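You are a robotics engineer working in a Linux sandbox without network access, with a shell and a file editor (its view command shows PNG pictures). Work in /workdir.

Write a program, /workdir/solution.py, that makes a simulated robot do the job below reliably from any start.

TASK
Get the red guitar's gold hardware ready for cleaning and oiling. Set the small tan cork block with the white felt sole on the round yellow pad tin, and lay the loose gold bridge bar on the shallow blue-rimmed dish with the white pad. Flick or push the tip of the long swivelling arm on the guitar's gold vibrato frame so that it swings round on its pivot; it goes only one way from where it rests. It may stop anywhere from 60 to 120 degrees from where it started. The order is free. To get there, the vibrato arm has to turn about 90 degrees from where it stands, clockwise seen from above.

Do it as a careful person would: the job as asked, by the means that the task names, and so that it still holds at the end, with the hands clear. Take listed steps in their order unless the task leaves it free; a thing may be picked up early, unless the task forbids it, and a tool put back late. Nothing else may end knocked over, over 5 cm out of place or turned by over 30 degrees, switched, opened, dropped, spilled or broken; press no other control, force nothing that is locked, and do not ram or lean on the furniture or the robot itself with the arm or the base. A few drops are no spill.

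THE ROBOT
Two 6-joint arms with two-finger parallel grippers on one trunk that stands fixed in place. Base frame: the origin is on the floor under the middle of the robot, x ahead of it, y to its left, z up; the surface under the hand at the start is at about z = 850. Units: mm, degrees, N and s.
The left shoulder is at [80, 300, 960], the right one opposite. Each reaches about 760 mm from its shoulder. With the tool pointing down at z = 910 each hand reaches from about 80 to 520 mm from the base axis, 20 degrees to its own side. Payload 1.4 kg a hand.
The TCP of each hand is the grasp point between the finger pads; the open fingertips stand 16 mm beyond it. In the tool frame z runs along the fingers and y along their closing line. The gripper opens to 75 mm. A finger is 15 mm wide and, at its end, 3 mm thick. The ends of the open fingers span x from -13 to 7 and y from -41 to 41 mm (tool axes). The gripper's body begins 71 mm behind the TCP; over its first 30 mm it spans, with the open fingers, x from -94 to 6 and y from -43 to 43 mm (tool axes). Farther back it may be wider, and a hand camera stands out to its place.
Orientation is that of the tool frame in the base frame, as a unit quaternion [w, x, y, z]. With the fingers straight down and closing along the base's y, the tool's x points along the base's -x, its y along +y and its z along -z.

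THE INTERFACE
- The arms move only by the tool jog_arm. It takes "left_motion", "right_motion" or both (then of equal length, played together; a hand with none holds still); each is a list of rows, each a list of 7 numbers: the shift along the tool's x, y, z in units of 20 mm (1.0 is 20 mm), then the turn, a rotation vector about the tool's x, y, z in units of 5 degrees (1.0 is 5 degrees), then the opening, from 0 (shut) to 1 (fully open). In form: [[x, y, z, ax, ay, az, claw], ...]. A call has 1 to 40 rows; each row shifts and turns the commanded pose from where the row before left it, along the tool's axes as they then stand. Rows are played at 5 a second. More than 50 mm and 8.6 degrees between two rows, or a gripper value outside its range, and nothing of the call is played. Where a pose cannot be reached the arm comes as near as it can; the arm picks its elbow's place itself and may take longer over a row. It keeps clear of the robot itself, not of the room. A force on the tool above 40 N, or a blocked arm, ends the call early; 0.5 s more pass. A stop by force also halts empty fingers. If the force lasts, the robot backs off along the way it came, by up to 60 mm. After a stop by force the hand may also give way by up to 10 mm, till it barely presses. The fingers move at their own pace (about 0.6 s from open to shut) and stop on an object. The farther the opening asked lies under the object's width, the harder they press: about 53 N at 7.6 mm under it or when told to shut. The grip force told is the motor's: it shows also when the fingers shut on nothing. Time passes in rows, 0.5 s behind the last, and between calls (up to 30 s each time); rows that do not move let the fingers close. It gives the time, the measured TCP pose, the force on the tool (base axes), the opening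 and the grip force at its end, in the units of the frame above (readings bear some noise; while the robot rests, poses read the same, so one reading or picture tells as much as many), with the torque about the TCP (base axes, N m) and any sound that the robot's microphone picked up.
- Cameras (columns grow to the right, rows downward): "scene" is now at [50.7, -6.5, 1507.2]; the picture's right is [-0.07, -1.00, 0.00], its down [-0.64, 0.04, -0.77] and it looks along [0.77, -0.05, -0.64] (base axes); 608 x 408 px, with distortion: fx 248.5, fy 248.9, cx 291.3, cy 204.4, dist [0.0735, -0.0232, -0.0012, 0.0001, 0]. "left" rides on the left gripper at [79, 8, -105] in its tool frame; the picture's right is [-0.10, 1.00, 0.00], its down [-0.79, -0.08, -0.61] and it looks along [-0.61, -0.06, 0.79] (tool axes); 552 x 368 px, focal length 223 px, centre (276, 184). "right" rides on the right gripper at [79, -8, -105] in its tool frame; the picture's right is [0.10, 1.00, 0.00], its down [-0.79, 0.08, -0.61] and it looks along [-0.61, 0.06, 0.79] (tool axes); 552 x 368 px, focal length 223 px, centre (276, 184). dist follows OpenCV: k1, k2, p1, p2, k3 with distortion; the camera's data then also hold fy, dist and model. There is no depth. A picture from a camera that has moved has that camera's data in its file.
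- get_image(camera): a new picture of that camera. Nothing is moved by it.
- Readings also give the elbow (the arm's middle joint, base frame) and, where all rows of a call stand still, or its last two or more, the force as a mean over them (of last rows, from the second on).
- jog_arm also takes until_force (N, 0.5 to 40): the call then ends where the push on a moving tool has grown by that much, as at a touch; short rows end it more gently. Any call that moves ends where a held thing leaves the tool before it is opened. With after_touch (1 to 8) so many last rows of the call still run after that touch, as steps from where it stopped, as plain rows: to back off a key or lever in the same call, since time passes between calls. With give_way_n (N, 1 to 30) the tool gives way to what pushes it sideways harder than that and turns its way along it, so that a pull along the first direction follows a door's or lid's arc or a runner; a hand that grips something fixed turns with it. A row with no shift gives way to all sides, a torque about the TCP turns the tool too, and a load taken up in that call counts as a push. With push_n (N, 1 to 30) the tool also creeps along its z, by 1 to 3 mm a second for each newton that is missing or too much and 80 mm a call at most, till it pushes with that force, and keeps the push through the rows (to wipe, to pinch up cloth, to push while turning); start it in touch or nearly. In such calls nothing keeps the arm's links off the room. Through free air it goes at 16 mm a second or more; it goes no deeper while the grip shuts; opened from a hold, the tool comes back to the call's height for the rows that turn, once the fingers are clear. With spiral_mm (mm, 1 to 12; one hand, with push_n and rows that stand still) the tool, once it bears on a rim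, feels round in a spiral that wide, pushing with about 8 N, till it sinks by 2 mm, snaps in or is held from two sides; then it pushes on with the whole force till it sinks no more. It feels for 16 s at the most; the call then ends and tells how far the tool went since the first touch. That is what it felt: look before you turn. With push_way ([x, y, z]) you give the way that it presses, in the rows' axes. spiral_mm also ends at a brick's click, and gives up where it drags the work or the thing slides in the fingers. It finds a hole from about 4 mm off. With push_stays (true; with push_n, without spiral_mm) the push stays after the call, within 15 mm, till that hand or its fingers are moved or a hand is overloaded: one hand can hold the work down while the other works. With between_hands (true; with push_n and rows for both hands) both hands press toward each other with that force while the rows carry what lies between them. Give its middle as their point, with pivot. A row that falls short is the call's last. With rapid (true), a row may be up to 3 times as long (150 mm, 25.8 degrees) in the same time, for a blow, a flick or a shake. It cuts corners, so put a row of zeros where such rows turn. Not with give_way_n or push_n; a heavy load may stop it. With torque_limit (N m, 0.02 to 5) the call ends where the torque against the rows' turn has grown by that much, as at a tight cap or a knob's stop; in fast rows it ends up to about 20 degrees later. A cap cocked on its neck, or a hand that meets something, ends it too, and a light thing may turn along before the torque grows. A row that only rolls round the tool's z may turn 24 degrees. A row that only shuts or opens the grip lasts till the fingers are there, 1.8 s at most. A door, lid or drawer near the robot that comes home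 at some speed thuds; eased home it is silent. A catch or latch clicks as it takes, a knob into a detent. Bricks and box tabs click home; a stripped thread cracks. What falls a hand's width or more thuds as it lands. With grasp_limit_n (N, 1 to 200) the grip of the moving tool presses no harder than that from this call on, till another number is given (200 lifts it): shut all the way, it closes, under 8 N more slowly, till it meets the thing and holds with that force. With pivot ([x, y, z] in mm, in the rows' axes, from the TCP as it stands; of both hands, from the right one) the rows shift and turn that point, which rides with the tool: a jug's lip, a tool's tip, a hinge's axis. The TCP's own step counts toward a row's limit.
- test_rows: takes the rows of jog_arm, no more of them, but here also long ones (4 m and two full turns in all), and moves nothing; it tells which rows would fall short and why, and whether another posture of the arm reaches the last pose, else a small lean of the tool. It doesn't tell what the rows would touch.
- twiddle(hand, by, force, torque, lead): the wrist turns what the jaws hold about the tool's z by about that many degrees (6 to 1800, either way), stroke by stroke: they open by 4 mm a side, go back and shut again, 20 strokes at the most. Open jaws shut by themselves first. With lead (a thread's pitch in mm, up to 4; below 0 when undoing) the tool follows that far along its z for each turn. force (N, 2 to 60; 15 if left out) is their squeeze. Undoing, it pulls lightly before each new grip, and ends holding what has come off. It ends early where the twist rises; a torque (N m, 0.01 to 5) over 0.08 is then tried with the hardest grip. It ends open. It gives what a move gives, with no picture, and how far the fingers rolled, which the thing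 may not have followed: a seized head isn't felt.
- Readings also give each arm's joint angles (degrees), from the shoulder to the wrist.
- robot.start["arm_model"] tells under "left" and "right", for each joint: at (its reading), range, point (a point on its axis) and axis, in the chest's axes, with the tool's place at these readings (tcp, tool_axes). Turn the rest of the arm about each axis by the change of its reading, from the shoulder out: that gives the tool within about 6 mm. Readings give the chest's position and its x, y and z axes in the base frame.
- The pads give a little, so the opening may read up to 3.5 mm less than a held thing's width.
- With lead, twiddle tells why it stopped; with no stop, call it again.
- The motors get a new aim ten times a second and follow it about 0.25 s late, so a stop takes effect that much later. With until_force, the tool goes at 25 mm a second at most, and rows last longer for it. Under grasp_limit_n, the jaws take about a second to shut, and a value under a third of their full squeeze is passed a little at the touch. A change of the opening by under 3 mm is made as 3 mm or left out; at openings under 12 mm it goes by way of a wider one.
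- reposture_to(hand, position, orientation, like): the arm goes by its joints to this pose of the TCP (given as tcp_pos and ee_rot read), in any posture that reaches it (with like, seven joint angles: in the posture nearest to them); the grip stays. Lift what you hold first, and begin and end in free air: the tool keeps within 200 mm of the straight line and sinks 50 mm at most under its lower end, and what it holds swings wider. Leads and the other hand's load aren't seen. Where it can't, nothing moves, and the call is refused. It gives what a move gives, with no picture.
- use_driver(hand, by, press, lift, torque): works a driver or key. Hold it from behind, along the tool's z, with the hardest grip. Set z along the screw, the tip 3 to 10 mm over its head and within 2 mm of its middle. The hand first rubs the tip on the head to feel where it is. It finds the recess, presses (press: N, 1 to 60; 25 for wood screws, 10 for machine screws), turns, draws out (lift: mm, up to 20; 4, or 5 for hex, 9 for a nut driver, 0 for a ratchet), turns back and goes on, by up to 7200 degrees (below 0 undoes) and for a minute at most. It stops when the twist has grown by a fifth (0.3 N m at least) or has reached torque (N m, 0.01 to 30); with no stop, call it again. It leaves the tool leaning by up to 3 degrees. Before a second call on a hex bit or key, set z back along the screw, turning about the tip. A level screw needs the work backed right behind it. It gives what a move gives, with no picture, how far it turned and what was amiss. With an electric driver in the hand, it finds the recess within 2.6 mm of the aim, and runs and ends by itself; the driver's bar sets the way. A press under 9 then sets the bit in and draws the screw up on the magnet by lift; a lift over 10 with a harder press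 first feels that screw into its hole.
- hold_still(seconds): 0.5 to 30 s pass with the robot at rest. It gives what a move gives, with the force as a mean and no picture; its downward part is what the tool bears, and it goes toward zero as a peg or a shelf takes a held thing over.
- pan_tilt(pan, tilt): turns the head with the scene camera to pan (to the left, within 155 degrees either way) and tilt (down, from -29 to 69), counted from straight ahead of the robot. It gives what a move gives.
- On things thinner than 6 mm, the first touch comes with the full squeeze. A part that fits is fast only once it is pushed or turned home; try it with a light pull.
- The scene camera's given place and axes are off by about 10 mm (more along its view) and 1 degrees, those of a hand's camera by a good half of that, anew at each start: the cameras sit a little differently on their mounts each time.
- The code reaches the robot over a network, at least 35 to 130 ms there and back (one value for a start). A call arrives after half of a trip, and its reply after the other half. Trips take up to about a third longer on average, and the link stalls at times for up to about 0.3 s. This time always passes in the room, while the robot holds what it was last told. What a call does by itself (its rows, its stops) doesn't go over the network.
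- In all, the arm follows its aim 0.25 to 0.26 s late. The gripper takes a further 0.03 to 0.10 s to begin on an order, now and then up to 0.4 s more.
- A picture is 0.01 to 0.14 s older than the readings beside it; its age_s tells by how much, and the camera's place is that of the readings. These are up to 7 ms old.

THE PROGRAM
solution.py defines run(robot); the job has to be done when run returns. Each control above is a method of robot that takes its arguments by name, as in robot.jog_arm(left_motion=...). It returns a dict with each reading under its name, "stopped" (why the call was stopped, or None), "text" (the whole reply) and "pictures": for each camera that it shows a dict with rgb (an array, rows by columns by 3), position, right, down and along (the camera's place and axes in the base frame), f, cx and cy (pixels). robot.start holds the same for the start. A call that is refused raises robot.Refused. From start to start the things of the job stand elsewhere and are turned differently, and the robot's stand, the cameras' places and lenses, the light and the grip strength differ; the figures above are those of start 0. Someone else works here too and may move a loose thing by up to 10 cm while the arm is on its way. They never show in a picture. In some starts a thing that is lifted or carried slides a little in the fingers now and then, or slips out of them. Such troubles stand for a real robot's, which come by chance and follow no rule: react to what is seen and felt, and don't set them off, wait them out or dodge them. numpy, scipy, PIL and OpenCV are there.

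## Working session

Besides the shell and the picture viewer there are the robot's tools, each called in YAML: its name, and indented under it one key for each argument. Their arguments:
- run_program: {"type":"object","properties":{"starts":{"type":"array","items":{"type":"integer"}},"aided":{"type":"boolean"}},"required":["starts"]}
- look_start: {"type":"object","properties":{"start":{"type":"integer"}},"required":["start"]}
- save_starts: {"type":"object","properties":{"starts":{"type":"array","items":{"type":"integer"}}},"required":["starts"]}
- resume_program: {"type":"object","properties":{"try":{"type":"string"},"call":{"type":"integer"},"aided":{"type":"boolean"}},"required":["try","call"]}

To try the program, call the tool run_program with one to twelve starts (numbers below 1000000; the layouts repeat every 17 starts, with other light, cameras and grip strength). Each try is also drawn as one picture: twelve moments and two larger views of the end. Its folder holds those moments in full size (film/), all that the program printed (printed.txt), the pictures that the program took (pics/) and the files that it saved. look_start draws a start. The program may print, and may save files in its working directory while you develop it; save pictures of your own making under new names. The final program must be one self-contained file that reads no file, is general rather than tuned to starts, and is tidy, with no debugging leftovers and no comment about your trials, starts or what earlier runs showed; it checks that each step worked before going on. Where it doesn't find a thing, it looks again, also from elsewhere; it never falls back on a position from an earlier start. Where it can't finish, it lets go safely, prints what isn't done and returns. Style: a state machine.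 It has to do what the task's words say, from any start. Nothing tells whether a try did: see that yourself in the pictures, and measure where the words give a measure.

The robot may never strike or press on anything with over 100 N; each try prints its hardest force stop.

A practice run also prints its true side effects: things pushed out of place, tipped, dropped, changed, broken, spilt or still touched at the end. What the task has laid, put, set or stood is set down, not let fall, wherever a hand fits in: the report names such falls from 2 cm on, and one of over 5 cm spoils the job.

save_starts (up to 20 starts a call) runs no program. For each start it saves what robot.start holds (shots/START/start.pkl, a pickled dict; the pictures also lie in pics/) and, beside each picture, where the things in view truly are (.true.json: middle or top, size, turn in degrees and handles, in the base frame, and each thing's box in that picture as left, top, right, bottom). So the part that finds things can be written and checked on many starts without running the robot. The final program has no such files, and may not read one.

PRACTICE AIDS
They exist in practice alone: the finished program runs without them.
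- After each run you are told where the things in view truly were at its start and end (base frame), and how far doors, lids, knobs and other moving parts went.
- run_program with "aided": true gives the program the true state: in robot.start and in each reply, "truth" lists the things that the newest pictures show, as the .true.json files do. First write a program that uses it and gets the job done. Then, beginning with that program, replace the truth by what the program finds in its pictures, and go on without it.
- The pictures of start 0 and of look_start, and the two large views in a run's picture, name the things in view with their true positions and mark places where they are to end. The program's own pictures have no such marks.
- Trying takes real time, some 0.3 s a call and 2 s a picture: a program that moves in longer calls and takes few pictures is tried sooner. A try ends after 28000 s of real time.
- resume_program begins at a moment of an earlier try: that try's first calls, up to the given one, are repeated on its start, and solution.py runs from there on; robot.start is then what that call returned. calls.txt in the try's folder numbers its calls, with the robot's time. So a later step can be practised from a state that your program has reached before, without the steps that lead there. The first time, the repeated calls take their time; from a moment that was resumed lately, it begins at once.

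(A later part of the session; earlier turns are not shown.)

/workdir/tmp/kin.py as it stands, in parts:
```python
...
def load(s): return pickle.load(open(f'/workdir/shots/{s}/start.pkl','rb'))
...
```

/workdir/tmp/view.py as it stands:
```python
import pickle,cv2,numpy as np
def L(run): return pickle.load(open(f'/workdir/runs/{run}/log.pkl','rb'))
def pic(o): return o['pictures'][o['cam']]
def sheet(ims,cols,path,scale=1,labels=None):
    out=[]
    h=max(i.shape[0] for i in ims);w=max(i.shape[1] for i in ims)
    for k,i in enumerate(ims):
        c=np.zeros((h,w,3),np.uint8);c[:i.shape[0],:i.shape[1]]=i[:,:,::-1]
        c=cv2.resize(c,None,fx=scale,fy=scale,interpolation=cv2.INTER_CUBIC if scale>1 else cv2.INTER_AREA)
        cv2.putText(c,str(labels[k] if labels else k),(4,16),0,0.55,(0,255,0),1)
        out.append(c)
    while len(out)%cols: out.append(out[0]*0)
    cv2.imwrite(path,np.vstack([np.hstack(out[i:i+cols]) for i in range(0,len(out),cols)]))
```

```bash
cd /workdir; cat solution.py | tail -40; python3 - <<'E'
import pickle,json
d=pickle.load(open('shots/0/start.pkl','rb'))
print(d['arm_model']['left']);print(d['arm_model']['right'])
import glob
f=sorted(glob.glob('shots/0/**/*.true.json',recursive=True));print(f)
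t=json.load(open([x for x in f if 'scene' in x][0]))
for x in (t if isinstance(t,list) else t.get('things',t)): print(x)
E
```

```text
    if abs(c)>1: return None
    e=np.arccos(c); up=np.arctan2(hh,r)+np.arctan2(252.3*np.sin(e),264+252.3*np.cos(e))
    q2=90-np.degrees(up); q3=np.degrees(e)+13.76; q4=np.degrees(pitch)-(q2-90)-q3
    return np.array([np.degrees(a),q2,q3,q4,90+np.degrees(side),np.degrees(roll)])
def ok(h,p,R,m=0):
    q=ik(h,p,R)
    return q is not None and q[2]>22+m and abs(q[3])<84-m and abs(q[4]-90)<84-m and abs(q[5])<114-m
def brief(o): print('   |', ' ; '.join(l for l in o['text'].split('\n') if not l.startswith(('left_','right_','chest','head','time_s','right joints allow','left joints allow'))))
def path_ok(arm,p,R,n=12):
    rv=Rot.from_matrix(arm.R.T@R).as_rotvec()
    return all(ok(arm.h,arm.p+(np.array(p)-arm.p)*t,arm.R@Rot.from_rotvec(rv*t).as_matrix()) for t in np.linspace(0,1,n)[1:])
def snap2(robot,arm,cam=None,tag=''):
    o=snap(robot,cam or arm.h,tag); o['read']={k:v for k,v in arm.last.items() if k not in('pictures','truth')}; o['cmd']=(arm.p.copy(),arm.R.copy()); return o
def go(arm,p,R,g=None,**k):
    if not path_ok(arm,p,R): return False
    o=arm.move(p,R,g,**k)
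    if 'reach' in o['text'] or o['stopped']: brief(o)
    return True
PS= [([764.9999999999999, 213.43142155069108, 1029.7205383484734], [[-0.0063132104877163375, 0.17888706566164614, 0.9838493589530379], [0.9999650422231043, -0.004264802794329324, 0.00719206429828403], [0.005482490773631946, 0.983860370782405, -0.17885388756978599]]), ([736.4790791052803, 165.92886950406344, 1041.3497607001857], [[0.2681502294313164, 0.2141330660352084, 0.9392776397244282], [0.9585590247073025, -0.1566931413363118, -0.2379324601863798], [0.09622915674636755, 0.9641547020517605, -0.2472764847359395]]), ([742.4486559446149, 202.39881862397257, 1007.4283751656709], [[-0.07625357869686242, 0.5335523549801683, 0.8423225488083756], [0.9808947994721442, 0.19177476906694885, -0.032677673078437434], [-0.17897146170388223, 0.8237380180885396, -0.5379822426912814]]), ([699.6775808275081, 157.2202218648043, 1017.2538762497325], [[0.13467208605900785, 0.3421567870055058, 0.9299420209575349], [0.9628842059251764, 0.17635963731121104, -0.20433131014922923], [-0.2339175821018112, 0.9229442081911164, -0.30570664590439534]])]
import cv2,time
def series(robot,A,n,dt):
    ims=[]
    for i in range(n):
        o=snap2(robot,A);ims.append(cv2.cvtColor(o['pictures'][A.h]['rgb'],cv2.COLOR_RGB2GRAY));time.sleep(dt)
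    m=np.zeros_like(ims[0]);m[:150]=255
    p=cv2.goodFeaturesToTrack(ims[-1],100,0.01,5,mask=m)
    out=[]
    for im in ims:
        q,st,_=cv2.calcOpticalFlowPyrLK(ims[-1],im,p,None,maxLevel=4);out.append(np.median((q-p)[st>0],axis=0))
    print(np.array(out).T)
def run(robot):
    L=Arm(robot,'left');A=L
    go(L,L.p+[0,0,60],L.R);go(L,[330,420,990],ori(20,80));go(A,[480,200,1040],ori(-15,50,60))
    P=[(np.array(p),np.array(R)) for p,R in PS]
    go(A,*P[0]);go(A,*P[1])
    go(A,*P[2]);A.rep(A.last);series(robot,A,14,0.1)
    go(A,*P[3]);series(robot,A,10,0.1)
    go(A,*P[1]);A.r.hold_still(seconds=3)
    go(A,*P[2],step=10,astep=2);series(robot,A,10,0.1)
    dump()
{'at': [-0.23, 26.66, 0.0, 93.26, 59.89, 90.29, -0.31], 'range': [[-148.0, 173.0], [-88.0, 118.0], [0.0, 0.0], [2.0, 175.0], [-88.0, 88.0], [2.0, 178.0], [-118.0, 118.0]], 'point': [[60.0, 300.0, -40.9], [80.0, 300.1, 0.0], [80.0, 300.1, 0.0], [198.4, 300.5, 235.9], [440.7, 301.5, 165.8], [480.5, 301.7, 91.9], [441.1, 301.7, 56.5]], 'axis': [[0.0, 0.0, -1.0], [-0.0041, 1.0, 0.0], [0.0, 0.0, 0.0], [-0.0041, 1.0, 0.0], [-0.0041, 1.0, 0.0], [1.0, 0.0041, 0.0034], [-0.0034, -0.0051, 1.0]], 'slides': [False, False, False, False, False, False, False], 'tcp': [397.5, 302.5, -74.7], 'tool_axes': [[-1.0, 0.0013, -0.0034], [0.0013, 1.0, 0.0051], [0.0034, 0.0051, -1.0]]}
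{'at': [-0.28, 26.79, 0.0, 93.28, 59.86, 89.64, 0.47], 'range': [[-148.0, 173.0], [-88.0, 118.0], [0.0, 0.0], [2.0, 175.0], [-88.0, 88.0], [2.0, 178.0], [-118.0, 118.0]], 'point': [[60.0, -300.0, -40.9], [80.0, -300.1, 0.0], [80.0, -300.1, 0.0], [199.0, -300.6, 235.7], [441.1, -301.8, 164.8], [480.7, -302.0, 90.9], [441.2, -301.6, 55.5]], 'axis': [[0.0, 0.0, 1.0], [0.0049, 1.0, 0.0], [0.0, 0.0, 0.0], [0.0049, 1.0, 0.0], [0.0049, 1.0, 0.0], [-1.0, 0.0049, -0.0011], [0.0011, 0.0063, -1.0]], 'slides': [False, False, False, False, False, False, False], 'tcp': [397.4, -300.2, -75.5], 'tool_axes': [[-0.9999, 0.0131, -0.0011], [0.0131, 0.9999, 0.0063], [0.0011, 0.0063, -1.0]]}
['shots/0/pics/000_left.true.json', 'shots/0/pics/000_right.true.json', 'shots/0/pics/000_scene.true.json']
{'name': 'felt polishing block', 'centre': [494.0, -92.0, 864.0], 'size': [60.0, 36.0, 28.0], 'yaw': 25.0, 'tilt': 0, 'foot_top_z': [850.0, 878.0], 'box': [295, 258, 316, 283]}
{'name': 'oil pad tin', 'centre': [479.0, -271.0, 856.0], 'size': [64.0, 62.0, 12.0], 'yaw': -111.0, 'tilt': 0, 'foot_top_z': [850.0, 861.0], 'box': [353, 262, 377, 283]}
{'name': 'gold guitar bridge', 'centre': [462.0, -25.0, 857.0], 'size': [84.0, 12.0, 14.0], 'yaw': 20.0, 'tilt': 0, 'foot_top_z': [850.0, 864.0], 'box': [277, 270, 291, 297]}
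{'name': 'alcohol pad dish', 'centre': [476.0, 188.0, 856.0], 'size': [80.0, 78.0, 12.0], 'yaw': -147.0, 'tilt': 0, 'foot_top_z': [850.0, 861.0], 'box': [193, 270, 224, 298]}
{'name': 'vibrato arm', 'centre': [813.0, -21.0, 942.0], 'handles': [[781.0, -56.0, 942.0]], 'moves': 'turns', 'axis': [0.0, 0.0, -1.0], 'pivot': [855.0, 6.0, 944.0], 'now': 0.0, 'shut_open': [0.0, 130.0], 'box': [266, 179, 294, 194]}
{'name': 'guitar pick', 'centre': [448.0, -450.0, 851.0], 'size': [27.0, 30.0, 1.0], 'yaw': -90.0, 'tilt': 0, 'foot_top_z': [850.0, 851.0], 'box': [421, 275, 432, 284]}
{'name': 'guitar pick', 'centre': [596.0, -321.0, 851.0], 'size': [27.0, 30.0, 1.0], 'yaw': 40.0, 'tilt': 0, 'foot_top_z': [850.0, 851.0], 'box': [363, 240, 371, 246]}
{'name': 'gold control knob', 'centre': [400.0, -70.0, 857.0], 'size': [26.0, 26.0, 14.0], 'yaw': -90.0, 'tilt': 0, 'foot_top_z': [850.0, 864.0], 'box': [296, 297, 306, 307]}
{'name': 'gold control knob', 'centre': [635.0, 280.0, 857.0], 'size': [26.0, 26.0, 14.0], 'yaw': -90.0, 'tilt': 0, 'foot_top_z': [850.0, 864.0], 'box': [185, 240, 193, 247]}
{'name': 'gold control knob', 'centre': [598.0, 172.0, 857.0], 'size': [26.0, 26.0, 14.0], 'yaw': -90.0, 'tilt': 0, 'foot_top_z': [850.0, 864.0], 'box': [217, 246, 225, 254]}
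{'name': 'gold control knob', 'centre': [620.0, 210.0, 857.0], 'size': [26.0, 26.0, 14.0], 'yaw': -90.0, 'tilt': 0, 'foot_top_z': [850.0, 864.0], 'box': [206, 242, 214, 250]}
{'name': 'felt oil dauber', 'centre': [610.0, 430.0, 877.0], 'size': [20.0, 24.0, 55.0], 'yaw': -55.0, 'tilt': 0, 'foot_top_z': [850.0, 905.0]}
{'name': 'soldering block', 'centre': [620.0, -485.0, 859.0], 'size': [90.0, 50.0, 18.0], 'yaw': -90.0, 'tilt': 0, 'foot_top_z': [850.0, 868.0]}
{'name': 'guitar pick', 'centre': [692.0, -379.0, 853.0], 'size': [27.0, 30.0, 1.0], 'yaw': 110.0, 'tilt': 0, 'foot_top_z': [852.0, 853.0], 'box': [373, 219, 379, 225]}
{'name': 'tone link', 'centre': [747.0, 148.0, 905.0], 'corners': [[776.0, 116.0, 905.0], [747.0, 183.0, 905.0], [734.0, 170.0, 904.0], [776.0, 116.0, 905.0]], 'top_z': 905.0, 'box': [220, 202, 241, 212]}
{'name': 'neck tone pot', 'centre': [762.0, 177.0, 914.0], 'size': [24.0, 35.0, 31.0], 'yaw': -118.0, 'tilt': 17, 'foot_top_z': [894.0, 934.0], 'box': [218, 199, 227, 209]}
```

View /workdir/start0/pics/000_scene.png

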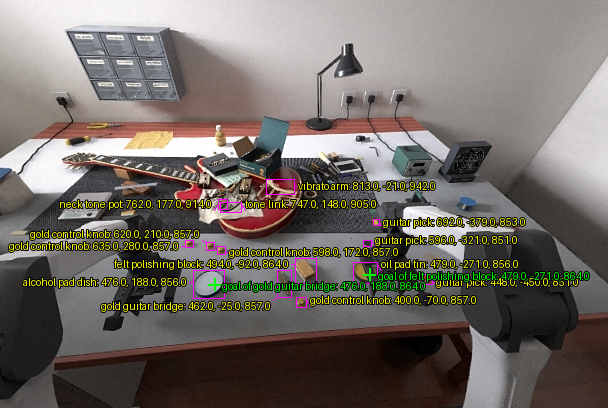

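```bash
cd /workdir/tmp; python3 - <<'E'
from view import *
import numpy as np
l=L('006_start3')
for i,o in enumerate(l):
    h=o['cam']
    if h!='scene': print(i,h[0],o['tag'],np.round(o['read'][h+'_tcp_pos']),np.round(o['read'][h+'_joint angles'])[[0,1,3,4,5,6]])
    else: print(i,'scene')
E
cat poses.txt | head -30
```

```text
0 scene
1 r  [ 398. -133. 1009.] [ 18.  -1. 105.  49.  86.  86.]
2 r  [416.   2. 954.] [40. 45. 46. 75. 92. 11.]
3 r  [487. -76. 945.] [ 28.  31.  76.  46.  88. -10.]
4 r  [ 424. -185. 1003.] [ 9.  6. 96. 58. 86. 89.]
5 r  [ 540. -178.  982.] [ 8. 26. 79. 45. 84. 70.]
6 r  [495. -68. 961.] [24. 47. 43. 72. 80.  6.]
7 r  [501. -32. 960.] [24. 43. 54. 64. 81. 67.]
8 r  [494. -36. 962.] [24. 43. 52. 63. 78. 43.]
9 r  [429. -39. 976.] [ 38.  39.  52.  76.  87. -41.]
10 r  [518. -43. 961.] [28. 35. 66. 49. 98. 58.]
11 r  [448. -92. 952.] [25. 34. 66. 66. 86. 15.]
12 r  [475.   8. 937.] [ 43.  42.  60.  53. 100. -40.]
13 r vib [ 630.   -8. 1026.] [ 25.  37.  70.  17.  98. 108.]
14 r vib [ 636.   33. 1003.] [25. 46. 62. 14. 86. 92.]
15 r vib [ 648.   28. 1038.] [ 21.  46.  70. -11.  72.  88.]
16 r vib [ 624.  -27. 1024.] [18. 37. 73. 10. 77. 78.]
17 r vib [ 612.   15. 1020.] [22. 42. 64. 14. 74. 61.]
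18 r vib [ 599.   39. 1014.] [ 27.  36.  93. -28.  84.  86.]
19 r vib [ 696.   52. 1002.] [ 25.  59.  56. -15.  86.  77.]
20 r vib [ 623.  -11. 1007.] [20. 37. 84. -8. 78. 86.]
21 r vib [ 682.    6. 1049.] [ 21.  47.  65. -11.  82.  83.]
22 r vib [ 595.   31. 1041.] [ 30.  31.  95. -26.  96.  79.]
23 l  [490. 279. 970.] [ 2. 25. 77. 57. 92. 18.]
24 l  [ 419.  272. 1001.] [  8.  -1. 105.  45.  89. -29.]
25 l  [444. 137. 972.] [22. 13. 95. 41. 84. -9.]
26 l  [ 451.  180. 1003.] [ 24.  14.  87.  53.  99. -34.]
27 l  [494. 128. 945.] [21. 36. 64. 60. 92. 13.]
28 l  [404. 232. 988.] [ 4. 10. 92. 67. 89. 67.]
29 l  [474. 174. 981.] [14. 14. 92. 51. 97. 92.]
30 l  [ 488.   97. 1009.] [ 28.  23.  74.  53.  85. -52.]
31 l  [528. 252. 953.] [ 3. 37. 62. 62. 80. -9.]
32 l  [402. 209. 936.] [ 13.  14.  98.  53.  80. -22.]
33 l  [551. 223. 939.] [ 6. 36. 69. 49. 89. 30.]
34 l  [488. 260. 962.] [ 12.  18.  91.  45.  98. -42.]
35 l vib [ 725.   95. 1036.] [ 22.  52.  49.  12.  97. -78.]
36 l vib [ 711.   52. 1016.] [ 23.  60.  30.  31.  85. -74.]
37 l vib [760.  94. 981.] [ 18.  68.  28.  24.  82. -95.]
38 l vib [735.  89. 986.] [ 24.  57.  57. -10. 106. -68.]
39 l vib [ 654.   76. 1007.] [ 28.  39.  76.  -1. 106. -66.]
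40 l vib [742. 133. 981.] [ 16.  52.  70. -16.  84. -88.]
41 l vib [744. 139. 983.] [ 19.  54.  67. -20. 100. -82.]
42 l vib [ 669.  115. 1027.] [ 24.  36.  86. -17. 102. -72.]
43 l vib [ 757.  104. 1003.] [ 21.  59.  52.  -5.  98. -93.]
44 l vib [744. 134. 974.] [  18.   55.   58.    4.   94. -101.]
45 scene
PS= [([764.9999999999999, 213.43142155069108, 1029.7205383484734], [[-0.0063132104877163375, 0.17888706566164614, 0.9838493589530379], [0.9999650422231043, -0.004264802794329324, 0.00719206429828403], [0.005482490773631946, 0.983860370782405, -0.17885388756978599]]), ([736.4790791052803, 165.92886950406344, 1041.3497607001857], [[0.2681502294313164, 0.2141330660352084, 0.9392776397244282], [0.9585590247073025, -0.1566931413363118, -0.2379324601863798], [0.09622915674636755, 0.9641547020517605, -0.2472764847359395]]), ([742.4486559446149, 202.39881862397257, 1007.4283751656709], [[-0.07625357869686242, 0.5335523549801683, 0.8423225488083756], [0.9808947994721442, 0.19177476906694885, -0.032677673078437434], [-0.17897146170388223, 0.8237380180885396, -0.5379822426912814]]), ([699.6775808275081, 157.2202218648043, 1017.2538762497325], [[0.13467208605900785, 0.3421567870055058, 0.9299420209575349], [0.9628842059251764, 0.17635963731121104, -0.20433131014922923], [-0.2339175821018112, 0.9229442081911164, -0.30570664590439534]])]
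```

```bash
cd /workdir/tmp; python3 - <<'E'
from view import *
l=L('006_start3')
sheet([pic(l[i])['rgb'] for i in (0,3,8,27,19,40)],2,'a.png',1.3,labels=(0,3,8,27,19,40))
E
```

```text
(no output)
```

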